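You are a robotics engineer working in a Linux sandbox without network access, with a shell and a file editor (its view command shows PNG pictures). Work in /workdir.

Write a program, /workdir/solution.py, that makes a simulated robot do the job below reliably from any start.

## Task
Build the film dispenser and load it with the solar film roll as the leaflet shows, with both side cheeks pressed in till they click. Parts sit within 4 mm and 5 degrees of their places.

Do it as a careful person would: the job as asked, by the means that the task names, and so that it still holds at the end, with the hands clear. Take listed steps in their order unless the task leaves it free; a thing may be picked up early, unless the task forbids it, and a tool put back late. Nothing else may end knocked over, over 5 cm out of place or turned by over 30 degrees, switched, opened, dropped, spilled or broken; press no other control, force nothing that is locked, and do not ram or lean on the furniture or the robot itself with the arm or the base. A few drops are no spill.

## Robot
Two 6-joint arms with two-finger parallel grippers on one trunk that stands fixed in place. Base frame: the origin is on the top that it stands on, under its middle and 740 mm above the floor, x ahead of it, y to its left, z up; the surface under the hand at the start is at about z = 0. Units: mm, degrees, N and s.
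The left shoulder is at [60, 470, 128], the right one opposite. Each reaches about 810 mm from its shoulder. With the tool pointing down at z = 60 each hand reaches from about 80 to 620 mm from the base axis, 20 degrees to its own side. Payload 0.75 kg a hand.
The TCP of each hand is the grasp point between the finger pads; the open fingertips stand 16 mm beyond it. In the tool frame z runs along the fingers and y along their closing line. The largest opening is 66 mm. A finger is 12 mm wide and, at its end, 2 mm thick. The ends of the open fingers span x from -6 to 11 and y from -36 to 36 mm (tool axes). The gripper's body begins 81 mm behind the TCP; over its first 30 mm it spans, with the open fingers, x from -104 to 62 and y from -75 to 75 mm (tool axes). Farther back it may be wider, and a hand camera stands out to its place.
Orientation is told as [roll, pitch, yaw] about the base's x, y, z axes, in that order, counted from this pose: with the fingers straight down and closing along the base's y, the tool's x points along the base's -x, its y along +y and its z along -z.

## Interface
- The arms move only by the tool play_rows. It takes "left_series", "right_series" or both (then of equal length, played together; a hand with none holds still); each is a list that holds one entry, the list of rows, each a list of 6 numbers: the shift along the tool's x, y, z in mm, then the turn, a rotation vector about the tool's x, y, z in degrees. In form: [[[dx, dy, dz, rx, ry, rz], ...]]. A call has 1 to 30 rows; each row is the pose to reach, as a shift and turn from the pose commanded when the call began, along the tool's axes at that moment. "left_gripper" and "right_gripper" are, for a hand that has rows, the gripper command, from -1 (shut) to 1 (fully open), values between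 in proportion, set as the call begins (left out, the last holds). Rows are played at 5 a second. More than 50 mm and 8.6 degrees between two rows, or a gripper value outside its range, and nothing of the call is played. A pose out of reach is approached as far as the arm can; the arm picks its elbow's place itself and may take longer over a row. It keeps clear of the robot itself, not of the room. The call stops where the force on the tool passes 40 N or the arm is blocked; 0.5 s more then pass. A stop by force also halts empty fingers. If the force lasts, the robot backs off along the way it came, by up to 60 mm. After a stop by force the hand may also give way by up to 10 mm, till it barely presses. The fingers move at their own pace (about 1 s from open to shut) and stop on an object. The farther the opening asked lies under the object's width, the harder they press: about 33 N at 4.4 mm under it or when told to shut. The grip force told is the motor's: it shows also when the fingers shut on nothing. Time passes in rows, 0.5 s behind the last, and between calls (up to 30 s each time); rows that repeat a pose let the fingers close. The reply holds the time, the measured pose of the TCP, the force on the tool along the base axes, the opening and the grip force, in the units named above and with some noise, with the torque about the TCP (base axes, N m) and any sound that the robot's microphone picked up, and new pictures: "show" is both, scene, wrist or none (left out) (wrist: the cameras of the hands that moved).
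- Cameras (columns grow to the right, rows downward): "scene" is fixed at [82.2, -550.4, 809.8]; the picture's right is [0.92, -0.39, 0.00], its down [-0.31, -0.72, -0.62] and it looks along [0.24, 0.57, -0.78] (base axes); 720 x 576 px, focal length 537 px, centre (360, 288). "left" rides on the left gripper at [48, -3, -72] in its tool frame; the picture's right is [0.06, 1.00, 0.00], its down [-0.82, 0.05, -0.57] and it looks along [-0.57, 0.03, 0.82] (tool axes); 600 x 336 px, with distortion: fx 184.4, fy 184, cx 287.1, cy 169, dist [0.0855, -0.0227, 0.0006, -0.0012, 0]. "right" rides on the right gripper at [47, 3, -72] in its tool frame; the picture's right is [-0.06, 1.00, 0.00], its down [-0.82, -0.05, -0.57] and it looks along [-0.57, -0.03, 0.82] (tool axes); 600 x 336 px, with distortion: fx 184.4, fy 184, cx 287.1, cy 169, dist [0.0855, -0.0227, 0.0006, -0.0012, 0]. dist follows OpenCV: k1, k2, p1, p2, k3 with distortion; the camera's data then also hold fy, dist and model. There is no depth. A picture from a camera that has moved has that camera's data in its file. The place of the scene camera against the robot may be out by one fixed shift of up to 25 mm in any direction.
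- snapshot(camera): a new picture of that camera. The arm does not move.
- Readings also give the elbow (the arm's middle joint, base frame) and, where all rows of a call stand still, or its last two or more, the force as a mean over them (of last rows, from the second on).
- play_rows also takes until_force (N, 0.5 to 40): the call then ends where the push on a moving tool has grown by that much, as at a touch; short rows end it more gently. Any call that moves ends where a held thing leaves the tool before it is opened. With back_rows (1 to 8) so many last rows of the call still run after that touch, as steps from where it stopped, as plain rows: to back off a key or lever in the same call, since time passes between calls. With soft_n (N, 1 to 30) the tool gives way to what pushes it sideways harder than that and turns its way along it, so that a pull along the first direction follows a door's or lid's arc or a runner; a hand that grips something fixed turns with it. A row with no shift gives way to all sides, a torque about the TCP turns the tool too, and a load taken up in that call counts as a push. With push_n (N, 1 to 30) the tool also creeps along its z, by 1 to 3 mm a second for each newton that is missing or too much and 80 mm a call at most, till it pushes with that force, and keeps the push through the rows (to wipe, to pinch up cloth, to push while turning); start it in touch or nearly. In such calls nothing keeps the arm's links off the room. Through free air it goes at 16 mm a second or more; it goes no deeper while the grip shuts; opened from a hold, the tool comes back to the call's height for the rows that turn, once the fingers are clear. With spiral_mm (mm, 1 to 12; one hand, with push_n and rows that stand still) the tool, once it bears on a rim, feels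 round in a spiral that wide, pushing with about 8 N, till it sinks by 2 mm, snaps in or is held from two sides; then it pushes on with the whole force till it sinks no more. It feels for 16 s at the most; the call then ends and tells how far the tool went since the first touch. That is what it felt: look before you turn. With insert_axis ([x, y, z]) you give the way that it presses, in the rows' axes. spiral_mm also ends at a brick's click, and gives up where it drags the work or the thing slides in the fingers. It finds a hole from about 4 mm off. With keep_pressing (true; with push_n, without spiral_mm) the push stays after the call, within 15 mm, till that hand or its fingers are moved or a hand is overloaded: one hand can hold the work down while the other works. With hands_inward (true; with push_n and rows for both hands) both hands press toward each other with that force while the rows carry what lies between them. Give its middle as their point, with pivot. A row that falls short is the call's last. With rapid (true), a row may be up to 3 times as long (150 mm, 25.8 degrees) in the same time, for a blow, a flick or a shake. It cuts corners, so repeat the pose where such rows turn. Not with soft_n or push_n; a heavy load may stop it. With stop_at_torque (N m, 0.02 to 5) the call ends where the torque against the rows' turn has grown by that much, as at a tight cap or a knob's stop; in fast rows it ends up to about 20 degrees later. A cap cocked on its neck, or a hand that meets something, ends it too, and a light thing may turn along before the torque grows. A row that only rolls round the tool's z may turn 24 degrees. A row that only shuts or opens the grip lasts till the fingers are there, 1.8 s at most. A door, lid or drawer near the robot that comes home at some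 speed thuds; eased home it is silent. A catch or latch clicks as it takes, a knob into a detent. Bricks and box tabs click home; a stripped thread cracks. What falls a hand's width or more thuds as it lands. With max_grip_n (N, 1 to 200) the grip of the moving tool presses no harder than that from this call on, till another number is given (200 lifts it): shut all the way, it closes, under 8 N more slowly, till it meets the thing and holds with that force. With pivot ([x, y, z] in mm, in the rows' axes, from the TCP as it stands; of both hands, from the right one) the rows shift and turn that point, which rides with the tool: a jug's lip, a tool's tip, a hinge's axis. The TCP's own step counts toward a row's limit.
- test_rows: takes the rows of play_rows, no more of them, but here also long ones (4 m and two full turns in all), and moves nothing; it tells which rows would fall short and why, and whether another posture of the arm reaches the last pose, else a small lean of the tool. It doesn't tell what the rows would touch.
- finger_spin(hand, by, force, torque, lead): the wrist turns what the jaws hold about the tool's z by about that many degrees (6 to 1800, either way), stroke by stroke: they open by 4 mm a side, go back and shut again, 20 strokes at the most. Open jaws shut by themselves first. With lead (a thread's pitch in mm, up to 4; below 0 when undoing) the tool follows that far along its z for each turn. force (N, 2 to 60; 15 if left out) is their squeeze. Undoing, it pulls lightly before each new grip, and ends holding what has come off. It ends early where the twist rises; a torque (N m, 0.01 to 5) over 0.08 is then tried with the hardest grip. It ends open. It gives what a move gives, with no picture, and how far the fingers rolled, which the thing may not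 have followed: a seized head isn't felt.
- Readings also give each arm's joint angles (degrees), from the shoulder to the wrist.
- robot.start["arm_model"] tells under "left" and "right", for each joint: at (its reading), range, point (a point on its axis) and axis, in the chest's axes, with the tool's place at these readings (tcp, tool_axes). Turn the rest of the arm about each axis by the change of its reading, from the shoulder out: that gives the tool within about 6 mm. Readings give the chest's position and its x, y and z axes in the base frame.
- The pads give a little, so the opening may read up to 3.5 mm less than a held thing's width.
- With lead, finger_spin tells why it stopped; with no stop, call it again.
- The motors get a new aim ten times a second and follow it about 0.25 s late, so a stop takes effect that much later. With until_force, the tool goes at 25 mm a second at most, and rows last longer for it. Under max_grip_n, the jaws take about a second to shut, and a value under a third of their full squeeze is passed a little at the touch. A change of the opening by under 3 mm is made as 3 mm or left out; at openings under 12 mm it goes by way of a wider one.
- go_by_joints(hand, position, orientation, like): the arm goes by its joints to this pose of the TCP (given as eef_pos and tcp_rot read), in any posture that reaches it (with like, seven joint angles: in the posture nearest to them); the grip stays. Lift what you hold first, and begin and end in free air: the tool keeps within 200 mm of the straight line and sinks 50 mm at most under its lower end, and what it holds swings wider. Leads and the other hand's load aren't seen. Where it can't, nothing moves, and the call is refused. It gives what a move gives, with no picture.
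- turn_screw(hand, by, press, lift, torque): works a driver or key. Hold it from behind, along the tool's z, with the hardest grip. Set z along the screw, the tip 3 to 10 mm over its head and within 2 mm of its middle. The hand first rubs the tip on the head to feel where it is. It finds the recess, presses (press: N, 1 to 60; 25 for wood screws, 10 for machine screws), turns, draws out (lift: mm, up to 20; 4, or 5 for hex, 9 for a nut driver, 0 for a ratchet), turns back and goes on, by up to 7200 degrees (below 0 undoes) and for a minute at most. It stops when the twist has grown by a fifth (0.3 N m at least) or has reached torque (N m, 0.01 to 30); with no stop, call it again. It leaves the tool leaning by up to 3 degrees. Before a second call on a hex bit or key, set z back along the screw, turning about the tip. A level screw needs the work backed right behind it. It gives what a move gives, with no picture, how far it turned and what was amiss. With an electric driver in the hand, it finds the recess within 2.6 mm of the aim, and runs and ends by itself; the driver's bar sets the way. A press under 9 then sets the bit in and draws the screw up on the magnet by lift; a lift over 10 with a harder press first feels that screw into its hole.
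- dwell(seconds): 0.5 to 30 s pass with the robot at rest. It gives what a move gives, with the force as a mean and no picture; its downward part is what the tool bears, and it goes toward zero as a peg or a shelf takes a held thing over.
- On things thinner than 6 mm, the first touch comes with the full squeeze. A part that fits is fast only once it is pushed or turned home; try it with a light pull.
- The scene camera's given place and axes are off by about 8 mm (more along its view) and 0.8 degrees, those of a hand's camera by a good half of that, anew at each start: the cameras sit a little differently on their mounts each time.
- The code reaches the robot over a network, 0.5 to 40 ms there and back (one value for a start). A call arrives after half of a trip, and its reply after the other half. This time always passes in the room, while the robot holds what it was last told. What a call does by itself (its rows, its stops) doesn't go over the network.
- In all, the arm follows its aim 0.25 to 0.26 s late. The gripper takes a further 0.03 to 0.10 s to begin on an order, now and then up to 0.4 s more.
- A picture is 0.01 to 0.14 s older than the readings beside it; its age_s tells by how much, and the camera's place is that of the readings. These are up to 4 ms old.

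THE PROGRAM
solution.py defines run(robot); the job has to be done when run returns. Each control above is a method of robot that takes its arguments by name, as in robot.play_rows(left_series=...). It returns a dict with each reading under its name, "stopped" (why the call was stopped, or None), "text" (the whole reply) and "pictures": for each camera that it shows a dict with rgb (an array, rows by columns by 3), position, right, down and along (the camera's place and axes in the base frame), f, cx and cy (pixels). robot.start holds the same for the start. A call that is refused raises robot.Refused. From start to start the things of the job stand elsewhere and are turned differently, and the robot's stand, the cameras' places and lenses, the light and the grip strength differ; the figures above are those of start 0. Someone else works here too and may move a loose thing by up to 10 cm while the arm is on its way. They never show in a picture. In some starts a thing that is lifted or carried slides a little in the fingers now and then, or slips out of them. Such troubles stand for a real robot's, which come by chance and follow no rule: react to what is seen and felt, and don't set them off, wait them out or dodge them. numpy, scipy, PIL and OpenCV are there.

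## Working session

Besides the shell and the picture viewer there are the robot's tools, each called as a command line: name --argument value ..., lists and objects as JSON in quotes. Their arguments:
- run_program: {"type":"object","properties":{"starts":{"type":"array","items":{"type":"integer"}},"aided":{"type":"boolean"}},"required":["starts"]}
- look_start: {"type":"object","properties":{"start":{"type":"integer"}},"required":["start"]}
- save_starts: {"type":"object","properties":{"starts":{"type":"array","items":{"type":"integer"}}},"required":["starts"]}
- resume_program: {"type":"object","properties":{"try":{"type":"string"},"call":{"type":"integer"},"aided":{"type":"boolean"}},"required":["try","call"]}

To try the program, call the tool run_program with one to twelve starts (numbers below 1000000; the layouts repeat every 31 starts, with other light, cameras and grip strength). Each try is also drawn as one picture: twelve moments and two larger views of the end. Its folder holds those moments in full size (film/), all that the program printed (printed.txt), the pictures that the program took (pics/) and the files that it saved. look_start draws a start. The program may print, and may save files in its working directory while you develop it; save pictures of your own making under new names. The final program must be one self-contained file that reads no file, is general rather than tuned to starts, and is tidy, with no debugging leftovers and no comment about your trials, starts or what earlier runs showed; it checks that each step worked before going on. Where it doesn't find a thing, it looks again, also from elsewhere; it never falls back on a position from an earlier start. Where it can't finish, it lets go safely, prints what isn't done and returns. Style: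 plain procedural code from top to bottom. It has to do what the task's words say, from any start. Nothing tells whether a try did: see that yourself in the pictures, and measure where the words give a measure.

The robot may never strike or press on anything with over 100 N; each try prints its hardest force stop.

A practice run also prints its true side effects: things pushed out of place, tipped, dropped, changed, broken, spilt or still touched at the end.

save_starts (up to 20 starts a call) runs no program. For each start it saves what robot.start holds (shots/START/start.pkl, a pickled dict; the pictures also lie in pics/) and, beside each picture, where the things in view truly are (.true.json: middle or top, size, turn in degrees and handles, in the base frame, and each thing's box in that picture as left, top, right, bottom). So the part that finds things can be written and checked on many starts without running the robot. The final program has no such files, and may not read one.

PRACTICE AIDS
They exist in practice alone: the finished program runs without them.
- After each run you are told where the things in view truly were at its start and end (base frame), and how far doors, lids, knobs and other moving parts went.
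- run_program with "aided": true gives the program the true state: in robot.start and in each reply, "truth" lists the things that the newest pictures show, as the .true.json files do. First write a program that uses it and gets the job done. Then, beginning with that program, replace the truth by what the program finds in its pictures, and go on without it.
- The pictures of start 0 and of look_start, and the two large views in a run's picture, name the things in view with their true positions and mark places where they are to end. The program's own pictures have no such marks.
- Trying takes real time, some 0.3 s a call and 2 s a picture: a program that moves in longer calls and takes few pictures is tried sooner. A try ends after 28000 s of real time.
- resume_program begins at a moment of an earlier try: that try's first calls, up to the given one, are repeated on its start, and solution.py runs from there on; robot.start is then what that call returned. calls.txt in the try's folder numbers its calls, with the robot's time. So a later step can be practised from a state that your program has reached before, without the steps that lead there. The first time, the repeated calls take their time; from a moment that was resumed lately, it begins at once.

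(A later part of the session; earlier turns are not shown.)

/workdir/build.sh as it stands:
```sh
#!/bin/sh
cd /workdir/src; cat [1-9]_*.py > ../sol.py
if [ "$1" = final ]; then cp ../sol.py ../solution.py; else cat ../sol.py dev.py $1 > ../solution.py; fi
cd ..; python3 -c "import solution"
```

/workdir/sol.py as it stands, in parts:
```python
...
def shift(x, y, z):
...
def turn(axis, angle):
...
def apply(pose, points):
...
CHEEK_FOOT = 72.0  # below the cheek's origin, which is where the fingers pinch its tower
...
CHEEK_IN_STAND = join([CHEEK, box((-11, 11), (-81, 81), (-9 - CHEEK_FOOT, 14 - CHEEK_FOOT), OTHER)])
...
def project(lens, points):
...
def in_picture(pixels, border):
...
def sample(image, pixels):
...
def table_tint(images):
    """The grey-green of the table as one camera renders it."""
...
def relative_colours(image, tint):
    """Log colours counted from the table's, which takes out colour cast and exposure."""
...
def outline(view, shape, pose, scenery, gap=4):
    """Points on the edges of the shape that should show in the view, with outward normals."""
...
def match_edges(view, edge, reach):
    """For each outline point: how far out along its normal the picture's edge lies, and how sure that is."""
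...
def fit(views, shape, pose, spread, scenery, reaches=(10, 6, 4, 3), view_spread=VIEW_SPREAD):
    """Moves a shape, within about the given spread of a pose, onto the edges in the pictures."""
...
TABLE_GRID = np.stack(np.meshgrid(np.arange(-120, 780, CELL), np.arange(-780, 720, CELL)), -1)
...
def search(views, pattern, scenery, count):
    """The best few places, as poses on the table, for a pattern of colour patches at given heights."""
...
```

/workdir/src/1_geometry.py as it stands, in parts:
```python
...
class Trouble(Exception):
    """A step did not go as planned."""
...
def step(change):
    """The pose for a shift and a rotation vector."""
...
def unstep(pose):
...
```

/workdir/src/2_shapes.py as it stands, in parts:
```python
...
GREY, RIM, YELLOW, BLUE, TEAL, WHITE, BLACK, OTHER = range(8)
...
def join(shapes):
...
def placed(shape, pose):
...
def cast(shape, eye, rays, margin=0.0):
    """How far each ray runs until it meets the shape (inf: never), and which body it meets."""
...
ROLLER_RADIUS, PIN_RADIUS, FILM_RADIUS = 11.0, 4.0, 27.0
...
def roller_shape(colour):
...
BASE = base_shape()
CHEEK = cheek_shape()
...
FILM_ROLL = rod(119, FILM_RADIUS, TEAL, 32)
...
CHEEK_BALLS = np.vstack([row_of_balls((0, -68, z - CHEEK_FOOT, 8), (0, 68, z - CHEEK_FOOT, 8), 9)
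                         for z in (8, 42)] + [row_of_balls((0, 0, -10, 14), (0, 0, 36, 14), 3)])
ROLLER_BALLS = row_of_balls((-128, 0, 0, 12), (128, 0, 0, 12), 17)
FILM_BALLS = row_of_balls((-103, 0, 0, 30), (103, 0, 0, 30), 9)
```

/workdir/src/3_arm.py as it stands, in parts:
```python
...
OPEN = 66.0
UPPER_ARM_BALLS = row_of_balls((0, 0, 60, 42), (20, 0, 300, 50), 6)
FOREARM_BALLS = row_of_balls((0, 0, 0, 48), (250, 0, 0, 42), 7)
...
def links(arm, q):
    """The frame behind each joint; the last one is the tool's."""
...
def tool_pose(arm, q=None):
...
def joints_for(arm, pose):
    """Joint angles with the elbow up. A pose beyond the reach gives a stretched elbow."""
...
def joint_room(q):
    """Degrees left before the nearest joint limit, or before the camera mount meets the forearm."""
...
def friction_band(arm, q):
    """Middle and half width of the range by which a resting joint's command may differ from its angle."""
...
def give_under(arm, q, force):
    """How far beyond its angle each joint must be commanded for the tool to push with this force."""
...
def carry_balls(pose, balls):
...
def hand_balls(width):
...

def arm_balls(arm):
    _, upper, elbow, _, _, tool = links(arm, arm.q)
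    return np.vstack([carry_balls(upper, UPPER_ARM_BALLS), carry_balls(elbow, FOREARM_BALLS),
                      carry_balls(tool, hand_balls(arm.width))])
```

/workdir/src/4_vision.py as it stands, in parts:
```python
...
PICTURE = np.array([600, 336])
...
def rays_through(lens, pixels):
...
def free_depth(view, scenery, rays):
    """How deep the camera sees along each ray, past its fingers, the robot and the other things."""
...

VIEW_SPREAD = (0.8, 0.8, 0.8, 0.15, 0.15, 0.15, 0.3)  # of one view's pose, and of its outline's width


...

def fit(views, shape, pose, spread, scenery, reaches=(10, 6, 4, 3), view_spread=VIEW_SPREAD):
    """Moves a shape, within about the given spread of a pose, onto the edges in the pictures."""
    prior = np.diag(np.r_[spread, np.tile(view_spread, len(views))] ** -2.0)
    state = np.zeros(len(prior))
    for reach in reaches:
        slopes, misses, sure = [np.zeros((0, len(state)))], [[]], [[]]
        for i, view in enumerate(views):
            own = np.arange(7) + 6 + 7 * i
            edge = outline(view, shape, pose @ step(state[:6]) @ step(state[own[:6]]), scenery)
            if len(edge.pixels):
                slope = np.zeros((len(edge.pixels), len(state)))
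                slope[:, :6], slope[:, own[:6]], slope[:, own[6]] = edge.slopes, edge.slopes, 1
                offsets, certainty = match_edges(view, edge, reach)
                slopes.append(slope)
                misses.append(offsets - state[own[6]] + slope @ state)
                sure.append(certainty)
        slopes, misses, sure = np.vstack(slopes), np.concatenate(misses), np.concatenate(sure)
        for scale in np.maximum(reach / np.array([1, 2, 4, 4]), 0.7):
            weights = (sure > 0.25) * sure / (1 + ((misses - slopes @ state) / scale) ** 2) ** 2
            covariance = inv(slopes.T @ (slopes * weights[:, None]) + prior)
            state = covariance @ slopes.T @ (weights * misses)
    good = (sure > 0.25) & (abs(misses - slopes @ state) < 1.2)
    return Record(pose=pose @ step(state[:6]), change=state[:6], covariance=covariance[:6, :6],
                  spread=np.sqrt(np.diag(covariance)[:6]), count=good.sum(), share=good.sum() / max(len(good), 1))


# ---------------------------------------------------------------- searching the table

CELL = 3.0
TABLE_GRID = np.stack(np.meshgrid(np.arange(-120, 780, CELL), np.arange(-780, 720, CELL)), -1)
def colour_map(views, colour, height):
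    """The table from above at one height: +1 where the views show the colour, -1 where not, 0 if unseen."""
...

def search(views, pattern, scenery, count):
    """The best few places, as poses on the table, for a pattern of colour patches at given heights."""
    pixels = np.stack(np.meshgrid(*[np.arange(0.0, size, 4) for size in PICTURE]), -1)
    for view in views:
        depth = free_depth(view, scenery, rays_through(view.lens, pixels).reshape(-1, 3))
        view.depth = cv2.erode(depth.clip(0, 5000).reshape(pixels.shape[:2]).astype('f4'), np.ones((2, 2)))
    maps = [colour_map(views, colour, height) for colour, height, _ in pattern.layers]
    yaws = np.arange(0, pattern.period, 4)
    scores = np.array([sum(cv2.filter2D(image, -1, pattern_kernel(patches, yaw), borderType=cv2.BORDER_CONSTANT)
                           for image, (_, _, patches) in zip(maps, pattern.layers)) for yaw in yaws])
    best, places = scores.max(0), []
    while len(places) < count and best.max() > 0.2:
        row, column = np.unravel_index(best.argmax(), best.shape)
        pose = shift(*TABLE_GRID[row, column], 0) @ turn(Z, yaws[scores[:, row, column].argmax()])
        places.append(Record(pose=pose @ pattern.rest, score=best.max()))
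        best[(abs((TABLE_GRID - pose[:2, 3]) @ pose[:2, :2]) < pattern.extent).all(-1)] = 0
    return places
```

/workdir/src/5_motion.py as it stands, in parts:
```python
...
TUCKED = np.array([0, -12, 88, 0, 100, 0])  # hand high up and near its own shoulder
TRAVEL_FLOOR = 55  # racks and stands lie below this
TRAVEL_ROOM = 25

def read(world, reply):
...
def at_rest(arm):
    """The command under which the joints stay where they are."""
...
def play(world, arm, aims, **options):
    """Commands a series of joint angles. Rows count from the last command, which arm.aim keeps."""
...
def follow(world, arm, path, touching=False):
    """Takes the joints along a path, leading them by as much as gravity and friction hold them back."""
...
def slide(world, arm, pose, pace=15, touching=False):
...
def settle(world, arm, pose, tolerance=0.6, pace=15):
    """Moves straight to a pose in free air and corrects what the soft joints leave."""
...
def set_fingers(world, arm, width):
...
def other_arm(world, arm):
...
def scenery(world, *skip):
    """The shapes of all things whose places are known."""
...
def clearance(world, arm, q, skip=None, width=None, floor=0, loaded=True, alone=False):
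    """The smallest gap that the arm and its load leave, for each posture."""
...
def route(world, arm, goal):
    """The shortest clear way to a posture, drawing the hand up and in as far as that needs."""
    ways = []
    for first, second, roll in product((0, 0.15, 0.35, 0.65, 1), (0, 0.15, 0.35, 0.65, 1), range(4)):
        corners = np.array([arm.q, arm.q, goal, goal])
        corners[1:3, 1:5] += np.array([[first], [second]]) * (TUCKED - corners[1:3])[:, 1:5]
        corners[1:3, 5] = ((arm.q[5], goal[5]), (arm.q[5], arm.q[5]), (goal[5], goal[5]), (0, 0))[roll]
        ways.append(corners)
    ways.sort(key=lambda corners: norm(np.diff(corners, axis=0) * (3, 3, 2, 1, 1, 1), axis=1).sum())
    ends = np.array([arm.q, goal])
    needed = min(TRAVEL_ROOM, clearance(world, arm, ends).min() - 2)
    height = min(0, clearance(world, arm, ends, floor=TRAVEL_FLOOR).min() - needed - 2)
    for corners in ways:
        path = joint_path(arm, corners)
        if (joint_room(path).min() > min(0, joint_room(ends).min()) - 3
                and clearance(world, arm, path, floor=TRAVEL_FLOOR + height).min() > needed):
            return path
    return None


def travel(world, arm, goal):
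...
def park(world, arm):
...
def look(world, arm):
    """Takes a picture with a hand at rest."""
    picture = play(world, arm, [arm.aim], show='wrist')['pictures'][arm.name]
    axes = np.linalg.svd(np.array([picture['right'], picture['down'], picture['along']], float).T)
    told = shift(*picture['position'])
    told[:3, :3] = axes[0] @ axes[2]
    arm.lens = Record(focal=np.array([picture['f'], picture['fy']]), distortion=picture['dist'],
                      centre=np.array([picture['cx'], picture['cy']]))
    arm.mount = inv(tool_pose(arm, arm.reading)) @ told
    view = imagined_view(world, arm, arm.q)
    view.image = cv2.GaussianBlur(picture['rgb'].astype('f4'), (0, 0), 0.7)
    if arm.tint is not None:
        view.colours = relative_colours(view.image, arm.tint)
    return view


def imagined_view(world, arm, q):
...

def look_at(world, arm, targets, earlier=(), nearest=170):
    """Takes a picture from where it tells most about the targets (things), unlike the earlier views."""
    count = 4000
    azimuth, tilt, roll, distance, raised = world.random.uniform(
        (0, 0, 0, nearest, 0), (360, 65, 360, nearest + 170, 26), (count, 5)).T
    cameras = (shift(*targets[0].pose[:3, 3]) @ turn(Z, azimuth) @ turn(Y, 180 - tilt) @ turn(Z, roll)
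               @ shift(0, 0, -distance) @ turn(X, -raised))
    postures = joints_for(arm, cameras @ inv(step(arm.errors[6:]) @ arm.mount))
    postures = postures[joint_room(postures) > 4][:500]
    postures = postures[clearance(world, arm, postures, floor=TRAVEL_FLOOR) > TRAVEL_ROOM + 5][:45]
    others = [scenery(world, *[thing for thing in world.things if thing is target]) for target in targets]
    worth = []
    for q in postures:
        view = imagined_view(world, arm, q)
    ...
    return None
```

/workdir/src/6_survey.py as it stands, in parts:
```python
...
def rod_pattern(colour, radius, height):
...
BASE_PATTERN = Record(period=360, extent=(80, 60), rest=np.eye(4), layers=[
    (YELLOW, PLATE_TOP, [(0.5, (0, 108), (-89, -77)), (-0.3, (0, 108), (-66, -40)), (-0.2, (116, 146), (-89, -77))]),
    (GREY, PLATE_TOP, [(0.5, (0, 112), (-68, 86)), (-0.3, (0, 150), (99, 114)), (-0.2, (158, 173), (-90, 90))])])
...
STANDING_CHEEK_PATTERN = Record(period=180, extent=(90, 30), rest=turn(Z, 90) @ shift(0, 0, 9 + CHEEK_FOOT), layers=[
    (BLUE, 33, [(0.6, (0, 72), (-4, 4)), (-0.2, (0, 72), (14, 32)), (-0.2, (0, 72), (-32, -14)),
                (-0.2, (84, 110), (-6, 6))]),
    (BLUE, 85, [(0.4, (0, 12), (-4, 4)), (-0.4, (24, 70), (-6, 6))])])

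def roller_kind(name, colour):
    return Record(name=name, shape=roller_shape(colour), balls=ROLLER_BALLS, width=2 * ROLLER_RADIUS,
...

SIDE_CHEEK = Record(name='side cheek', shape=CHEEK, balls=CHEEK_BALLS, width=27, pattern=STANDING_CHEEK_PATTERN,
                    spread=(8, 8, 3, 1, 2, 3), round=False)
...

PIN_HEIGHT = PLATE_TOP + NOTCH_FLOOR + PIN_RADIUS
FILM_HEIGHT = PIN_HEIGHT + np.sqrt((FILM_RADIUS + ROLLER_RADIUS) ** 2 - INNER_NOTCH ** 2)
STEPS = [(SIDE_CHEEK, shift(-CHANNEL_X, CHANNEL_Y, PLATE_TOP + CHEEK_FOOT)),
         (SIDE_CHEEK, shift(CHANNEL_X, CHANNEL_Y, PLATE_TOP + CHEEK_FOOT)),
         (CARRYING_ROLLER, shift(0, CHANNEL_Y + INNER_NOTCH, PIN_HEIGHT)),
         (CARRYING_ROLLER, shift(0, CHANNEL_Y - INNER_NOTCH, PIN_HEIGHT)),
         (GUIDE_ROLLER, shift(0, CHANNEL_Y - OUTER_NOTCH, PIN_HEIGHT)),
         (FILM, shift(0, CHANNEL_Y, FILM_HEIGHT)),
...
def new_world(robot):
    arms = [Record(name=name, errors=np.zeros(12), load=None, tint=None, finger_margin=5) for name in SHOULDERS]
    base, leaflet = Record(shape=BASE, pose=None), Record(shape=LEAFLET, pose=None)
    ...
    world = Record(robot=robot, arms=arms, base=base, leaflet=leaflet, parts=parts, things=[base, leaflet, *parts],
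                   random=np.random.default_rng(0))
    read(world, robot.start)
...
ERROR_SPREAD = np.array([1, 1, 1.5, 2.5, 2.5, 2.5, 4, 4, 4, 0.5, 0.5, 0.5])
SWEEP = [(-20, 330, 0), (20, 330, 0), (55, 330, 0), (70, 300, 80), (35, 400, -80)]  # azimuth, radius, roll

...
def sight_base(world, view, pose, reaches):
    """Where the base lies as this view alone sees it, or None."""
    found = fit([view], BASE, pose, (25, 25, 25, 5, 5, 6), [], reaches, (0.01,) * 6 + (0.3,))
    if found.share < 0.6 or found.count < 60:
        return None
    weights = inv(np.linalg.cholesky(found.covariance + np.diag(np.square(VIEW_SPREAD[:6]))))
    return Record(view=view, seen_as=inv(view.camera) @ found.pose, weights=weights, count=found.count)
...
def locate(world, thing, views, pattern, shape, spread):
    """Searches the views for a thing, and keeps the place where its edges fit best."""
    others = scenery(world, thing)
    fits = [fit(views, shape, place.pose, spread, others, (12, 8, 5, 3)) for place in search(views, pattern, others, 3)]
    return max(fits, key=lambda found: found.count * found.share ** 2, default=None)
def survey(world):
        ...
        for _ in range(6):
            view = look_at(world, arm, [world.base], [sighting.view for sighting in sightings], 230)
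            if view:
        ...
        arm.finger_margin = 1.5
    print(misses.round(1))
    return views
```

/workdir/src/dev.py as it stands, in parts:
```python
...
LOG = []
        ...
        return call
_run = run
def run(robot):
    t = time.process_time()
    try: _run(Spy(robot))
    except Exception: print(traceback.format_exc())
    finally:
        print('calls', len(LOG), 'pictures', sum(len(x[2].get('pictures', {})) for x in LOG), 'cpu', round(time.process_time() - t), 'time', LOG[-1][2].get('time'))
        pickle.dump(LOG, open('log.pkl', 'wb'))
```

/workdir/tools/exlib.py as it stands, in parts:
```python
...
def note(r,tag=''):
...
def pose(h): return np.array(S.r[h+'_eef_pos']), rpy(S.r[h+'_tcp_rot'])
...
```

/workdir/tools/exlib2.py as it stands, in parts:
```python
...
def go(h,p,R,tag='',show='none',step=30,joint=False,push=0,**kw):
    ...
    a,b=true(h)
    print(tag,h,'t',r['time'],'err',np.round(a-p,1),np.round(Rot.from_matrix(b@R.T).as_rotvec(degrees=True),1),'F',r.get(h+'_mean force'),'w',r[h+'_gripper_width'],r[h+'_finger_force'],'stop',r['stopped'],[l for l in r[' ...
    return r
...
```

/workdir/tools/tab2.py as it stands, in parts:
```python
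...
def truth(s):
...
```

```bash
cd /workdir; python3 - <<'E'
s=open('src/5_motion.py').read()
s=s.replace('''TRAVEL_FLOOR = 55  # racks and stands lie below this
''','''LOW_FLOOR, HIGH_FLOOR = 55, 130  # what is not modelled lies below these: racks and stands, or any part
''').replace('floor=TRAVEL_FLOOR','floor=world.floor')
s=s.replace('''    """Takes a picture with a hand at rest."""
    picture = play(world, arm, [arm.aim], show='wrist')['pictures'][arm.name]
''','''    """Takes a picture with a hand at rest."""
    return taken_view(world, arm, play(world, arm, [arm.aim], show='wrist')['pictures'][arm.name])


def taken_view(world, arm, picture):
''')
open('src/5_motion.py','w').write(s)
s=open('src/6_survey.py').read()
s=s.replace("random=np.random.default_rng(0))","random=np.random.default_rng(0), floor=HIGH_FLOOR)")
open('src/6_survey.py','w').write(s)
s=open('src/dev.py').read()
s=s.replace("_run = run\n",'''_run = run
WORLD = []; NOTES = {}
_new_world = new_world
def new_world(robot):
    WORLD.append(_new_world(robot)); return WORLD[0]
_taken_view = taken_view
def taken_view(world, arm, picture):
    import sys
    f = sys._getframe(1); names = []
    while f and len(names) < 6: names.append(f.f_code.co_name); f = f.f_back
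    NOTES[len(LOG) - 1] = dict(where=names, poses=[t.pose for t in world.things], seats=[p.seat for p in world.parts], stand=[p.shape is CHEEK_IN_STAND for p in world.parts],
        loads=[(next(i for i, p in enumerate(world.parts) if p is a.load), a.grip) if a.load else None for a in world.arms])
    return _taken_view(world, arm, picture)
''').replace("pickle.dump(LOG, open('log.pkl', 'wb'))","pickle.dump((LOG, NOTES, [(a.errors, a.tint) for a in WORLD[0].arms]), open('log.pkl', 'wb'))")
open('src/dev.py','w').write(s)
E
./build.sh
cat > tools/off.py <<'E'
import sys,pickle,glob,time; sys.path[:0]=['/workdir','/workdir/tools']
import sol; from sol import *
from tab2 import truth
np.set_printoptions(precision=2,suppress=True,linewidth=190)
def load(run):
    if '_' not in run: run=sorted(glob.glob(f'/workdir/runs/*_start{run}'))[-1].split('/')[-1]
    D=pickle.load(open(f'/workdir/runs/{run}/log.pkl','rb'))
    L,N,E=D if isinstance(D,tuple) else (D,{},None)
    w=new_world(Record(start=L[0][2])); w.log=L; w.notes=N; w.truth=truth(int(run.split('start')[1])%31); V=[]
    if E is None:
        import re; t=open(f'/workdir/runs/{run}/printed.txt').read().split('\n'); E=[(np.array(x.strip('[] ').split(),float),None) for x in t[3:5]]
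    for a,(e,t) in zip(w.arms,E): a.errors=e; a.tint=t; a.finger_margin=1.5
    for i,(name,kw,r,_) in enumerate(L[1:],1):
        read(w,r)
        for a in w.arms:
            if a.name in r.get('pictures',{}): v=taken_view(w,a,r['pictures'][a.name]); v.rgb=r['pictures'][a.name]['rgb']; v.call=i; v.note=N.get(i); v.truth=r.get('truth'); V.append(v)
    for a in w.arms:
        if a.tint is None:
            a.tint=table_tint([v.image for v in V if v.arm is a][:5])
            for v in V:
                if v.arm is a: v.colours=relative_colours(v.image,a.tint)
    return w,V
def restore(w,v):
    for t,p in zip(w.things,v.note['poses']): t.pose=p
    for p,s,k in zip(w.parts,v.note['seats'],v.note['stand']): p.seat=s; p.shape=CHEEK_IN_STAND if k else p.kind.shape
def true_poses(w,name,things=None):
    out=[]
    for t in things or w.truth:
        if name in t['name']:
            c=list(t['centre'])
            if name in('base','leaflet'): c[2]=0
            if 'cheek' in name: c[2]+=CHEEK_FOOT-60
            out.append(shift(*c)@turn(Z,t['yaw']))
    return out
def draw(v,items,sc=1.5,scen=(),gamma=.8,label=''):
    im=cv2.resize((255*(v.rgb[...,::-1]/255.)**gamma).astype('uint8'),None,fx=sc,fy=sc,interpolation=cv2.INTER_CUBIC)
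    for it in items:
        e=outline(v,it[0],it[1],it[2] if len(it)>2 else scen)
        if not len(e.pixels): continue
        r,q=match_edges(v,e,3)
        for u,n,a,b in zip(e.pixels,e.normals,r,q):
            cv2.circle(im,tuple(np.round(((u+.5)*sc-.5)*16).astype(int)),int(9*sc),(0,255,0) if b>.25 and abs(a)<1.2 else (0,160,255) if b>.25 else (0,0,255),-1,cv2.LINE_AA,4)
    cv2.putText(im,f'{v.call} {v.arm.name[0]} {label}',(4,14),0,.5,(0,0,255)); return im
def mosaic(ims,cols,f='/workdir/view/c.png'):
    ims=list(ims)
    while len(ims)%cols: ims.append(np.zeros_like(ims[0]))
    cv2.imwrite(f,np.vstack([np.hstack(ims[i:i+cols]) for i in range(0,len(ims),cols)]))
def ortho(V,h=10):
    P=np.dstack([TABLE_GRID,np.full(TABLE_GRID.shape[:2],h)]); tot=0; wt=0
    for v in V:
        s=apply(inv(v.camera),P); px=project(v.lens,s); k=((s[...,2]>40)&in_picture(px,2)&(sample(v.depth,px/4)>s[...,2]))*1e5*(v.camera[2,3])/norm(s,axis=-1).clip(200)**3
        tot=tot+k[...,None]*sample(v.image,px); wt=wt+k
    return (tot/(wt[...,None]+.05)).clip(0,255).astype('uint8')[...,::-1].transpose(1,0,2)[::-1,::-1].copy()
E
cat > tools/det.py <<'E'
from off import *
ims=[]
for run in sys.argv[1:]:
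    w,V=load(run); V=V[:22]; w.base.pose=true_poses(w,'base')[0]; w.leaflet.pose=true_poses(w,'leaflet')[0]; print(run)
    for p in w.parts:
        t=time.time(); others=scenery(w,p); sh=CHEEK_IN_STAND if p.kind is SIDE_CHEEK else p.shape; out=[]; best=None
        for pl in search(V,p.kind.pattern,others,3):
            f=fit(V,sh,pl.pose,p.kind.spread,others,(12,8,5,3)); e=min(true_poses(w,p.kind.name),key=lambda T:norm(T[:3,3]-f.pose[:3,3]))
            out.append(f'[{pl.score:.2f} n{f.count} s{f.share:.2f} d{(f.pose[:3,3]-e[:3,3]).round().astype(int)}]')
            if best is None or f.count*f.share**2>best.count*best.share**2: best=f
        if best: p.pose=best.pose
        print('  ',p.kind.name[:8],*out,f'{time.time()-t:.1f}s')
    search(V,BASE_PATTERN,[],1); ims+=[ortho(V[:10]),ortho(V)]
mosaic(ims,2)
E
python3 tools/det.py 0 1
```

```text
0
   side che [1.48 n302 s0.87 d[ 1  2 -3]] [1.34 n318 s0.80 d[ 0  2 -3]] [0.62 n0 s0.00 d[-351  -33    0]] 4.5s
   side che [1.35 n314 s0.79 d[ 0  2 -3]] [0.88 n37 s0.77 d[ 1  2 -3]] [0.62 n0 s0.00 d[-351  -33    0]] 4.8s
   carrying [1.68 n479 s0.94 d[-7  4 -3]] [1.65 n320 s0.88 d[-7  1 -2]] [0.95 n154 s0.68 d[  94 -399  -13]] 4.6s
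   carrying [1.65 n320 s0.88 d[-7  1 -2]] [1.08 n14 s0.58 d[-6  5 -4]] [0.95 n154 s0.68 d[  94 -399  -13]] 4.4s
   guide ro [1.79 n376 s0.83 d[-7  2 -3]] [1.34 n222 s0.64 d[ -22 -285  -21]] [0.82 n0 s0.00 d[107   9  -5]] 4.0s
   film rol [1.38 n277 s0.66 d[ 0 -1 -2]] [0.54 n35 s0.16 d[ 113 -131   10]] [0.48 n0 s0.00 d[437 470  -3]] 3.5s
   brake ro [1.73 n387 s0.78 d[-6  2 -5]] [0.90 n70 s0.50 d[355 102  -3]] [0.81 n11 s0.14 d[49 11 -6]] 4.5s
1
   side che [1.36 n366 s0.82 d[ 6  3 -3]] [1.31 n360 s0.72 d[ 5  3 -3]] [0.60 n0 s0.00 d[-296  -40    0]] 4.3s
   side che [1.31 n358 s0.72 d[ 5  3 -3]] [1.00 n13 s0.87 d[ 5  1 -1]] [0.60 n0 s0.00 d[-296  -40    0]] 4.5s
   carrying [1.44 n310 s0.83 d[1 1 0]] [1.22 n289 s0.95 d[-1  6  0]] [0.80 n345 s0.38 d[ 158 -219   -1]] 3.8s
   carrying [1.44 n310 s0.83 d[1 1 0]] [0.91 n11 s0.69 d[-1  6  2]] [0.80 n345 s0.38 d[ 158 -219   -1]] 3.6s
   guide ro [1.75 n550 s0.86 d[ 0  4 -2]] [1.44 n34 s0.74 d[ -72 -331  -16]] [0.88 n0 s0.00 d[-213  -85   -5]] 3.6s
   film rol [1.51 n125 s0.41 d[ 5  1 -3]] [0.50 n13 s0.13 d[ -15 -124  -13]] [0.50 n0 s0.00 d[314 386  -5]] 3.5s
   brake ro [1.78 n500 s0.88 d[ 0  4 -2]] [0.99 n35 s0.27 d[191 395 -12]] [0.92 n75 s0.33 d[  -41 -1009   -15]] 4.1s
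```

View /workdir/view/c.png

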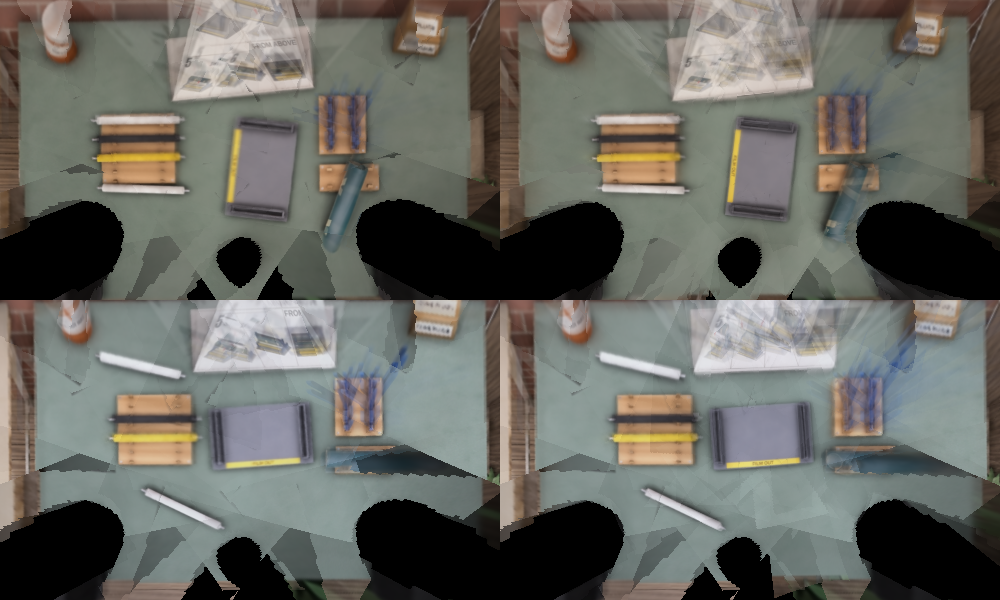

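```bash
cd /workdir; python3 - <<'E'
s=open('src/4_vision.py').read()
a=s.index('def fit('); b=s.index('# ---------------------------------------------------------------- searching')
s=s[:a]+'''def adjoint(pose):
    """Turns a small step in the frame of pose's parent into the same motion as a step of pose."""
    return unstep(inv(pose) @ step(0.01 * np.eye(6)) @ pose).T / 0.01


def guess(shape, pose, spread):
    return Record(shape=shape, pose=pose, spread=spread)


def fit(views, guesses, scenery, reaches=(10, 6, 4, 3), trusted=None):
    """Moves guessed shapes onto the edges in the pictures. All cameras but the trusted one may give a little."""
    count, middle = len(guesses), guesses[0].pose
    spreads = [item.spread for item in guesses] + [VIEW_SPREAD * (0.01 if view is trusted else 1) for view in views]
    prior = np.diag(np.r_[np.ravel(spreads), np.full(count * len(views), BLUR_SPREAD)] ** -2.0)
    state = np.zeros(len(prior))
    for reach in reaches:
        steps = step(state[:6 * len(spreads)].reshape(-1, 6))
        poses = [item.pose @ moved for item, moved in zip(guesses, steps)]
        shapes = [placed(item.shape, pose) for item, pose in zip(guesses, poses)]
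        rows = []
        for blur, (v, k) in enumerate(product(range(len(views)), range(count)), 6 * len(spreads)):
            pose = middle @ steps[count + v] @ inv(middle) @ poses[k]
            edge = outline(views[v], guesses[k].shape, pose, scenery + shapes[:k] + shapes[k + 1:])
            slopes = np.zeros((len(edge.pixels), len(state)))
            slopes[:, 6 * k:6 * k + 6] = edge.slopes
            slopes[:, 6 * (count + v):6 * (count + v) + 6] = edge.slopes @ adjoint(inv(middle) @ pose)
            slopes[:, blur] = 1
            offsets, sure = match_edges(views[v], edge, reach) if len(slopes) else np.zeros((2, 0))
            rows.append((slopes, offsets - state[blur] + slopes @ state, sure, np.full(len(sure), k)))
        slopes, misses, sure, owners = map(np.concatenate, zip(*rows))
        for scale in np.maximum(reach / np.array([1, 2, 4, 4]), 0.7):
            weights = (sure > 0.25) * sure / (1 + ((misses - slopes @ state) / scale) ** 2) ** 2
            covariance = inv(slopes.T @ (slopes * weights[:, None]) + prior)
            state = covariance @ slopes.T @ (weights * misses)
    good = (sure > 0.25) & (abs(misses - slopes @ state) < 1.2)
    found = []
    for k, item in enumerate(guesses):
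        own, hits = slice(6 * k, 6 * k + 6), good[owners == k]
        found.append(Record(shape=item.shape, pose=item.pose @ step(state[own]), change=state[own],
                            covariance=covariance[own, own], spread=np.sqrt(np.diag(covariance)[own]),
                            count=hits.sum(), share=hits.sum() / max(len(hits), 1)))
    return found


'''+s[b:]
s=s.replace('''VIEW_SPREAD = (0.8, 0.8, 0.8, 0.15, 0.15, 0.15, 0.3)  # of one view's pose, and of its outline's width
''','''VIEW_SPREAD = np.array([1.2, 1.2, 1.2, 0.2, 0.2, 0.2])  # what calibration leaves of a camera's error
BLUR_SPREAD = 0.3  # pixels by which an outline may look too wide or too narrow
''')
s=s.replace('''def search(views, pattern, scenery, count):
    """The best few places, as poses on the table, for a pattern of colour patches at given heights."""
    pixels = np.stack(np.meshgrid(*[np.arange(0.0, size, 4) for size in PICTURE]), -1)
    for view in views:
        depth = free_depth(view, scenery, rays_through(view.lens, pixels).reshape(-1, 3))
        view.depth = cv2.erode(depth.clip(0, 5000).reshape(pixels.shape[:2]).astype('f4'), np.ones((2, 2)))
    maps = [colour_map(views, colour, height) for colour, height, _ in pattern.layers]
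''','''def usable_depth(view, scenery, colour):
    """A coarse picture of how deep the view sees; nought where a known thing accounts for the colour."""
    pixels = np.stack(np.meshgrid(*[np.arange(0.0, size, 4) for size in PICTURE]), -1)
    rays = rays_through(view.lens, pixels).reshape(-1, 3)
    depth = free_depth(view, [], rays)
    for shape in scenery:
        if colour in shape.colour:
            meets, body = cast(shape, view.camera[:3, 3], rays @ view.camera[:3, :3].T, 3)
            depth[np.isfinite(meets) & (shape.colour[body] == colour)] = 0
    return cv2.erode(depth.clip(0, 5000).reshape(pixels.shape[:2]).astype('f4'), np.ones((2, 2)))


def search(views, pattern, scenery, count):
    """The best few places for a pattern of colour patches at given heights."""
    for view in views:
        view.depth = usable_depth(view, scenery, pattern.layers[0][0])
    maps = [colour_map(views, colour, height) for colour, height, _ in pattern.layers]
''').replace('CELL = 3.0','CELL = 4.0')
open('src/4_vision.py','w').write(s)

s=open('src/3_arm.py').read()
a=s.index('def arm_balls')
s=s[:a]+'''def arm_balls(arm):
    """The room that an arm takes up now, and in the postures that it has claimed."""
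    _, upper, elbow, _, _, tool = links(arm, [arm.q, *arm.claims])
    return np.concatenate([carry_balls(upper, UPPER_ARM_BALLS), carry_balls(elbow, FOREARM_BALLS),
                           carry_balls(tool, hand_balls(arm.width))], 1).reshape(-1, 4)


'''
open('src/3_arm.py','w').write(s)

s=open('src/5_motion.py').read()
a=s.index('def look_at(')
s=s[:a]+'''def look_at(world, arm, targets, others, earlier=(), nearest=170):
    """Takes a picture from where it tells most about the targets, and unlike the earlier views."""
    azimuth, tilt, roll, distance, raised = world.random.uniform(
        (0, 0, 0, nearest, 0), (360, 75, 360, nearest + 190, 26), (6000, 5)).T
    cameras = (shift(*targets[0].pose[:3, 3]) @ turn(Z, azimuth) @ turn(Y, 180 - tilt) @ turn(Z, roll)
               @ shift(0, 0, -distance) @ turn(X, -raised))
    postures = joints_for(arm, cameras @ inv(step(arm.errors[6:]) @ arm.mount))
    postures = postures[joint_room(postures) > 4][:600]
    postures = postures[clearance(world, arm, postures, floor=world.floor) > TRAVEL_ROOM + 5][:45]
    shapes = [placed(target.shape, target.pose) for target in targets]
    worth = []
    for q in postures:
        view = imagined_view(world, arm, q)
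        novelty = min([norm(view.reading - seen.reading) for seen in earlier if seen.arm is arm] + [120])
        worth.append(0.1 * novelty - 0.015 * norm(q - arm.q))
        for k, target in enumerate(targets):
            slopes = outline(view, target.shape, target.pose, others + shapes[:k] + shapes[k + 1:], 8).slopes
            worth[-1] += np.linalg.slogdet(slopes.T @ slopes + 0.3 * np.eye(6))[1] / (1 + k)
    for q in postures[np.argsort(worth)[::-1][:6]]:
        path = route(world, arm, q)
        if path is not None:
            follow(world, arm, path)
            return look(world, arm)
    return None


'''
open('src/5_motion.py','w').write(s)

s=open('src/6_survey.py').read()
s=s.replace("load=None, tint=None,","load=None, claims=[], tint=None,")
s=s.replace("SWEEP = [(-20, 330, 0), (20, 330, 0), (55, 330, 0), (70, 300, 80), (35, 400, -80)]","SWEEP = [(-15, 290, -85), (5, 350, 0), (50, 350, 0), (35, 330, -85), (70, 300, 85)]")
s=s.replace('''    found = fit([view], BASE, pose, (25, 25, 25, 5, 5, 6), [], reaches, (0.01,) * 6 + (0.3,))
''','''    found, = fit([view], [guess(BASE, pose, (25, 25, 25, 5, 5, 6))], [], reaches, view)
''').replace('np.square(VIEW_SPREAD[:6])','(0.7 * VIEW_SPREAD) ** 2')
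s=s.replace("fits = [fit(views, shape, place.pose, spread, others, (12, 8, 5, 3)) for place in search(views, pattern, others, 3)]","fits = [fit(views, [guess(shape, place.pose, spread)], others, (12, 8, 5, 3))[0]\n            for place in search(views, pattern, others, 2)]")
s=s.replace("look_at(world, arm, [world.base], [sight","look_at(world, arm, [world.base], scenery(world, world.base), [sight")
s=s.replace('''    print(misses.round(1))
    return views
''','''    print(misses.round(1))
    for part in world.parts:
        shape = CHEEK_IN_STAND if part.kind is SIDE_CHEEK else part.shape
        found = locate(world, part, views, part.kind.pattern, shape, part.kind.spread)
        part.pose, part.shape = found.pose, shape
        print(part.kind.name, unstep(part.pose), found.count, round(found.share, 2))
    world.floor = LOW_FLOOR
''')
a=s.index('def roller_kind'); b=s.index('PIN_HEIGHT =')
s=s[:a]+'''def roller_kind(name, colour, heights):
    return Record(name=name, shape=roller_shape(colour), balls=ROLLER_BALLS, width=2 * ROLLER_RADIUS, pinch=9,
                  pattern=rod_pattern(colour, ROLLER_RADIUS, 15), spread=(12, 8, 6, 0.01, 2, 3), round=True,
                  slides=(0, -20, 20, -40, 40), heights=heights)


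SIDE_CHEEK = Record(name='side cheek', shape=CHEEK, balls=CHEEK_BALLS, width=27, pinch=8,
                    pattern=STANDING_CHEEK_PATTERN, spread=(8, 8, 3, 1, 2, 3), round=False, slides=(0,),
                    heights=(48, 19))
CARRYING_ROLLER = roller_kind('carrying roller', WHITE, (115, 28))
GUIDE_ROLLER = roller_kind('guide roller', YELLOW, (60, 28))
BRAKE_ROLLER = roller_kind('brake roller', BLACK, (55, 29))
FILM = Record(name='film roll', shape=FILM_ROLL, balls=FILM_BALLS, width=2 * FILM_RADIUS, pinch=2,
              pattern=rod_pattern(TEAL, FILM_RADIUS, 31), spread=(12, 8, 6, 0.01, 2, 3), round=True, slides=(0,),
              heights=(100, 15))

'''+s[b:]
open('src/6_survey.py','w').write(s)
E
cat > src/7_job.py <<'E'
# ---------------------------------------------------------------- choosing how to hold a part

BACK_OFF = 70  # from a part, before it is taken and after it is let go


def stance(world, arm, part, pose, grip, rise, width, roll_cost):
    """The easiest way for an arm to hold a part at a pose, and to raise it or to leave it there."""
    rolls = np.arange(-48, 49, 8) if part.kind.round else [0]
    flips, rolls = np.array(list(product((0, 180), rolls))).T
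    turns = turn(Z, flips) @ turn(X, rolls)
    tools = pose @ turns @ inv(grip)
    postures = joints_for(arm, np.array([tools, shift(0, 0, rise / 2) @ tools, shift(0, 0, rise) @ tools,
                                         *[pose @ turns @ shift(0, 0, BACK_OFF * k) @ inv(grip) for k in (0.4, 1)]]))
    room = joint_room(postures).min(0)
    fits = np.flatnonzero((room > 0) & (abs(postures - postures[0]).max((0, 2)) < 60))
    if not len(fits):
        return None
    floor = min(0, pose[Z, 3] - part.kind.width / 2) - 2
    gaps = clearance(world, arm, postures[:, fits], part, width, floor, loaded=False, alone=True).min(0)
    costs = roll_cost * abs(rolls[fits]) + 1.5 * np.maximum(10 - room[fits], 0) + 8 * np.maximum(4 - gaps, 0)
    costs[gaps < -2] = np.inf
    best = fits[costs.argmin()]
    return Record(turn=turns[best], postures=postures[:, best], cost=costs.min()) if costs.min() < np.inf else None


def approach_width(kind):
    return min(OPEN, kind.width + 22)


def release_width(kind):
    return min(OPEN, kind.width + 12)


def plan_carry(world, part, goal, arms):
    """The arm and the grip that serve best both where the part lies and at its goal."""
    kind, best = part.kind, None
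    grips = sorted((0.7 * abs(lean) + 0.8 * max(-lean, 0) + 0.5 * abs(along), lean, along)
                   for lean, along in product(range(-20, 56, 5), kind.slides))
    for (cost, lean, along), arm in product(grips, arms):
        if best and cost > best.cost:
            break
        grip = inv(shift(along, 0, 0) @ turn(Y, 180 - lean) @ shift(0, 0, -kind.pinch))
        take = stance(world, arm, part, part.pose, grip, BACK_OFF, approach_width(kind), 2.0)
        leave = take and stance(world, arm, part, goal, grip, kind.heights[0], release_width(kind), 0.7)
        if leave and (not best or cost + take.cost + leave.cost < best.cost):
            best = Record(arm=arm, part=part, grip=grip, take=take, cost=cost + take.cost + leave.cost,
                          note=(lean, along, unstep(take.turn)[3:], unstep(leave.turn)[3:]))
    return best


# ---------------------------------------------------------------- taking a part

def take(world, plan):
    arm, part = plan.arm, plan.part
    park(world, other_arm(world, arm))
    travel(world, arm, plan.take.postures[-1])
    for _ in range(3):
        settle(world, arm, part.pose @ plan.take.turn @ shift(0, 0, BACK_OFF) @ inv(plan.grip), 2)
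        view = look(world, arm)
        found, = fit([view], [guess(part.shape, part.pose, (8, 8, 2, 0.01 if part.kind.round else 0.7, 0.7, 2))],
                     scenery(world, part), (14, 9, 6, 4, 3), view)
        print('  above', found.change, found.spread, found.count, round(found.share, 2))
        part.pose = found.pose
        if norm(found.change[:3]) < 6:
            break
    held = part.pose @ plan.take.turn
    set_fingers(world, arm, approach_width(part.kind))
    settle(world, arm, held @ shift(0, 0, 30) @ inv(plan.grip), 1.5)
    slide(world, arm, held @ inv(plan.grip), 8, touching=True)
    print('  down', unstep(plan.grip @ inv(held) @ tool_pose(arm)))
    set_fingers(world, arm, 0)
    print('  shut', arm.width, unstep(plan.grip @ inv(held) @ tool_pose(arm)))
    if abs(arm.width - part.kind.width + 1) > 4:
        raise Trouble(f'the fingers missed the {part.kind.name}')
    offset = unstep(inv(plan.grip) @ inv(tool_pose(arm)) @ held) * (1, 0, 1, 0, 1, 0)
    arm.load, arm.grip, part.shape = part, plan.grip @ step(offset), part.kind.shape
    slide(world, arm, shift(0, 0, BACK_OFF) @ tool_pose(arm), 10)
    print('  lifted', arm.width)


# ---------------------------------------------------------------- putting a part into its seat

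BASE_SPREAD = (3, 3, 2, 0.3, 0.3, 0.8)


def flat(pose):
    return shift(pose[X, 3], pose[Y, 3], 0) @ turn(Z, np.degrees(np.arctan2(pose[Y, X], pose[X, X])))


def sight(world, arm, part, spread):
    """Both hands look at a part and the base. Gives their poses as this arm would have to reach for them."""
    views = [look(world, each) for each in (arm, other_arm(world, arm))]
    found, base = fit(views, [guess(part.shape, part.pose, spread), guess(world.base.shape, world.base.pose, BASE_SPREAD)],
                      scenery(world, part, world.base), (12, 8, 5, 3, 3), views[0])
    print('  part', found.change, found.count, round(found.share, 2), 'base', base.change, base.count, round(base.share, 2))
    world.base.pose = flat(base.pose)
    return found, base.pose


def line_up(world, arm, seat, way, height, tolerance):
    """Brings the held part to a height over its seat. Gives the tool's pose for the seat itself."""
    part = arm.load
    for _ in range(4):
        spread = (5, 1.5, 3, 0.01, 3, 1) if part.kind.round else (3, 1.5, 3, 1.5, 4, 2)
        found, base = sight(world, arm, part, spread)
        arm.grip = inv(tool_pose(arm)) @ found.pose
        over = base @ seat @ shift(0, 0, height) @ way
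        miss = unstep(inv(over) @ found.pose)
        print('  miss', miss)
        if norm(miss[:2]) + 2 * norm(miss[3 + part.kind.round:]) < tolerance and abs(miss[Z]) < 3:
            break
        settle(world, arm, over @ inv(arm.grip), 0.4, 8)
    return base @ seat @ way @ inv(arm.grip)


def press_home(world, arm, home):
    for force in (6, 12, 18, 24, 30):
        q = joints_for(arm, home)
        middle, half = friction_band(arm, q)
        give = give_under(arm, q, (0, 0, -force))
        aim = q - arm.errors[:6] + middle + give + np.clip(give, -half, half)
        reply = play(world, arm, list(np.linspace(arm.aim, aim, 4)[1:]) + [aim] * 3)
        print('  press', force, unstep(arm.grip @ inv(home @ arm.grip) @ tool_pose(arm) @ arm.grip @ inv(arm.grip)), reply[arm.name + '_mean force'],
              [line for line in reply['text'].split('\n') if not line.startswith(('left', 'right', 'chest', 'time'))])
    play(world, arm, list(np.linspace(arm.aim, at_rest(arm), 5)[1:]))


def put_in(world, arm, seat):
    part, watcher = arm.load, other_arm(world, arm)
    kind = part.kind
    leave = stance(world, arm, part, world.base.pose @ seat, arm.grip, kind.heights[0], release_width(kind), 0.7)
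    if not leave:
        raise Trouble(f'the {arm.name} hand cannot bring the {kind.name} to its seat')
    arm.claims = list(leave.postures)
    gate = guess(kind.shape, world.base.pose @ seat @ shift(0, 0, kind.heights[-1]), None)
    look_at(world, watcher, [gate, world.base], scenery(world, part, world.base))
    arm.claims = []
    travel(world, arm, leave.postures[2])
    home = line_up(world, arm, seat, leave.turn, kind.heights[0], 3.5)
    settle(world, arm, shift(0, 0, kind.heights[1]) @ home, 0.4, 8)
    home = line_up(world, arm, seat, leave.turn, kind.heights[1], 1.5)
    reply = slide(world, arm, shift(0, 0, -1.5) @ home, 4, touching=True)
    print('  in', (tool_pose(arm) - home)[:3, 3], reply[arm.name + '_mean force'],
          [line for line in reply['text'].split('\n') if not line.startswith(('left', 'right', 'chest', 'time'))])
    if kind is SIDE_CHEEK:
        press_home(world, arm, home)
    away = part.pose @ shift(0, 0, BACK_OFF) @ inv(arm.grip)
    arm.load = None
    set_fingers(world, arm, release_width(kind))
    slide(world, arm, away, 10)
    set_fingers(world, arm, OPEN)
    part.pose = world.base.pose @ seat
    found, base = sight(world, arm, part, (4, 4, 4, 0.01 if kind.round else 2, 2, 2))
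    print('  seated', unstep(inv(base @ seat) @ found.pose))
    part.pose, part.seat = None, seat
    world.base.shape = join([world.base.shape, placed(kind.shape, seat)])


E
cat > src/9_run.py <<'E'
def run(robot):
    world = new_world(robot)
    survey(world)
    for kind, seat in STEPS:
        plans = [plan_carry(world, part, world.base.pose @ seat, world.arms)
                 for part in world.parts if part.kind is kind and part.seat is None]
        plan = min(filter(None, plans), key=lambda plan: plan.cost)
        print(kind.name, plan.arm.name, round(plan.cost), plan.note)
        take(world, plan)
        put_in(world, plan.arm, seat)
    for arm in world.arms:
        park(world, arm)
E
./build.sh
cat > tools/plan.py <<'E'
from off import *
for s in range(31):
    w=new_world(Record(start=pickle.load(open(f'/workdir/shots/{s}/start.pkl','rb')))); w.truth=truth(s); t=time.time()
    for a in w.arms: a.q=TUCKED*1.
    w.base.pose=true_poses(w,'base')[0]; w.leaflet.pose=true_poses(w,'leaflet')[0]; used={}
    for p in w.parts:
        k=used[p.kind.name]=used.get(p.kind.name,-1)+1; p.pose=true_poses(w,p.kind.name)[k]
    out=[]
    for kind,seat in STEPS:
        plans=list(filter(None,[plan_carry(w,p,w.base.pose@seat,w.arms) for p in w.parts if p.kind is kind and p.seat is None]))
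        if plans:
            pl=min(plans,key=lambda p:p.cost); p=pl.part; n=pl.note
            ro=lambda v:int(round(np.degrees(np.arcsin(step(np.r_[0,0,0,v])[2,1]))))
            out.append(f'{pl.arm.name[0]}{pl.cost:.0f}({n[0]},{n[1]},{ro(n[2])},{ro(n[3])})')
        else: out.append('NONE'); p=next(p for p in w.parts if p.kind is kind and p.seat is None)
        p.pose=None; p.seat=seat; w.base.shape=join([w.base.shape,placed(kind.shape,seat)])
    print(s,*out,f'{time.time()-t:.0f}s')
E
python3 tools/plan.py
```

```text
0 r0(0,0,0,0) r0(0,0,0,0) l15(5,0,0,-16) l6(0,0,0,8) l5(0,0,0,0) r0(0,0,0,0) l14(0,0,0,16) 0s
1 r18(25,0,0,0) r0(0,0,0,0) r18(25,0,0,0) l18(25,0,0,0) l13(10,0,0,8) r0(0,0,0,0) l21(30,0,0,0) 1s
2 r0(0,0,0,0) r14(20,0,0,0) l11(0,0,0,-16) l66(5,0,0,-24) NONE r0(0,0,0,0) l19(0,0,0,-16) 2s
3 r0(0,0,0,0) r17(20,0,0,0) l0(0,0,0,0) l0(0,0,0,0) l5(0,0,0,0) r0(0,0,0,0) l0(0,0,0,0) 0s
4 r14(20,0,0,0) r0(0,0,0,0) l32(30,0,0,16) l25(20,0,0,16) l16(15,0,0,8) r0(0,0,0,0) l28(40,0,0,0) 1s
5 r10(15,0,0,0) r0(0,0,0,0) r16(20,0,0,0) l21(30,0,0,0) l20(20,0,0,8) r0(0,0,0,0) l24(35,0,0,0) 1s
6 r21(30,0,0,0) r0(0,0,0,0) r10(15,0,0,0) l21(30,0,0,0) l17(15,0,0,8) r0(0,0,0,0) l28(40,0,0,0) 1s
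7 r0(0,0,0,0) r0(0,0,0,0) l32(5,0,0,-40) l25(10,0,0,-24) l13(10,0,0,-8) r0(0,0,0,0) l34(40,0,0,-8) 1s
8 r24(30,0,0,0) r0(0,0,0,0) r4(5,0,0,0) l4(5,0,0,0) l5(0,0,0,0) r0(0,0,0,0) l7(10,0,0,0) 0s
9 r0(0,0,0,0) r0(0,0,0,0) l17(0,0,0,-24) NONE r5(0,0,0,0) r0(0,0,0,0) r60(40,-40,0,0) 1s
10 r0(0,0,0,0) r0(0,0,0,0) l28(0,0,0,40) l22(0,0,0,32) l11(0,0,0,16) r0(0,0,0,0) l41(45,0,0,-8) 1s
11 r0(0,0,0,0) r0(0,0,0,0) r18(25,0,0,0) l11(5,0,0,-8) l5(0,0,0,0) r0(0,0,0,0) l20(0,0,0,16) 0s
12 r7(10,0,0,0) r0(0,0,0,0) l15(5,0,0,16) l0(0,0,0,0) l5(0,0,0,0) r0(0,0,0,0) l6(0,0,0,8) 0s
13 r0(0,0,0,0) r0(0,0,0,0) l10(15,0,0,0) l13(15,0,0,0) l19(15,0,0,0) r0(0,0,0,0) l14(20,0,0,0) 0s
14 r0(0,0,0,0) r12(15,0,0,0) l0(0,0,0,0) l2(0,0,0,0) l7(0,0,0,0) r0(0,0,0,0) l4(5,0,0,0) 0s
15 r0(0,0,0,0) r0(0,0,0,0) r14(20,0,0,0) NONE r48(45,0,0,16) r0(0,0,0,0) r60(40,-40,0,0) 2s
16 r7(10,0,0,0) r0(0,0,0,0) l14(20,0,0,0) l14(20,0,0,0) l14(10,0,0,8) r4(5,0,0,0) l18(25,0,0,0) 0s
17 r4(5,0,0,0) r0(0,0,0,0) l15(5,0,0,16) l4(5,0,0,0) l5(0,0,0,0) r0(0,0,0,0) l6(0,0,0,8) 0s
18 r14(20,0,0,0) r0(0,0,0,0) l13(10,0,0,-8) l0(0,0,0,0) l5(0,0,0,0) r0(0,0,0,0) l6(0,0,0,8) 0s
19 r0(0,0,0,0) r0(0,0,0,0) l6(0,0,0,-8) l24(5,0,0,-16) r125(40,-40,-16,24) r0(0,0,0,0) l12(5,0,0,-8) 1s
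20 r2(0,0,0,0) r0(0,0,0,0) l34(30,0,0,16) l33(30,0,0,8) r5(0,0,0,0) r0(0,0,0,0) l28(40,0,0,0) 2s
21 r0(0,0,0,0) r0(0,0,0,0) l6(0,0,0,-8) l24(5,0,0,-16) r164(40,-40,-16,24) r0(0,0,0,0) l13(0,0,0,-8) 1s
22 r0(0,0,0,0) r0(0,0,0,0) r14(20,0,0,0) l28(0,0,0,40) l17(0,0,0,24) r0(0,0,0,0) r60(40,-40,0,0) 2s
23 l28(40,0,0,0) r0(0,0,0,0) l0(0,0,0,0) l0(0,0,0,0) l5(0,0,0,0) l21(30,0,0,0) l0(0,0,0,0) 0s
24 r0(0,0,0,0) r7(10,0,0,0) l36(35,0,0,16) l48(45,0,0,-24) l45(45,0,0,-16) r0(0,0,0,0) r14(20,0,0,0) 2s
25 r21(30,0,0,0) r0(0,0,0,0) l7(10,0,0,0) l4(5,0,0,0) l5(0,0,0,0) r0(0,0,0,0) l7(10,0,0,0) 0s
26 r0(0,0,0,0) r13(15,0,0,0) l6(0,0,0,-8) l25(5,0,0,-16) l97(35,-20,0,-8) r0(0,0,0,0) l14(0,0,0,-16) 1s
27 r0(0,0,0,0) r14(20,0,0,0) l11(0,0,0,-16) l66(5,0,0,-24) r231(35,-40,-48,24) r0(0,0,0,0) l20(0,0,0,-16) 2s
28 r7(10,0,0,0) r0(0,0,0,0) l29(30,0,0,8) l21(30,0,0,0) l18(15,0,0,8) r0(0,0,0,0) l24(35,0,0,0) 1s
29 r10(15,0,0,0) r0(0,0,0,0) l18(25,0,0,0) l13(15,0,0,0) r16(15,0,0,-8) r0(0,0,0,0) l18(25,0,0,0) 1s
30 r0(0,0,0,0) r35(50,0,0,0) l18(25,0,0,0) l31(30,0,0,8) l61(40,0,0,0) r14(20,0,0,0) l23(25,0,0,8) 2s
```

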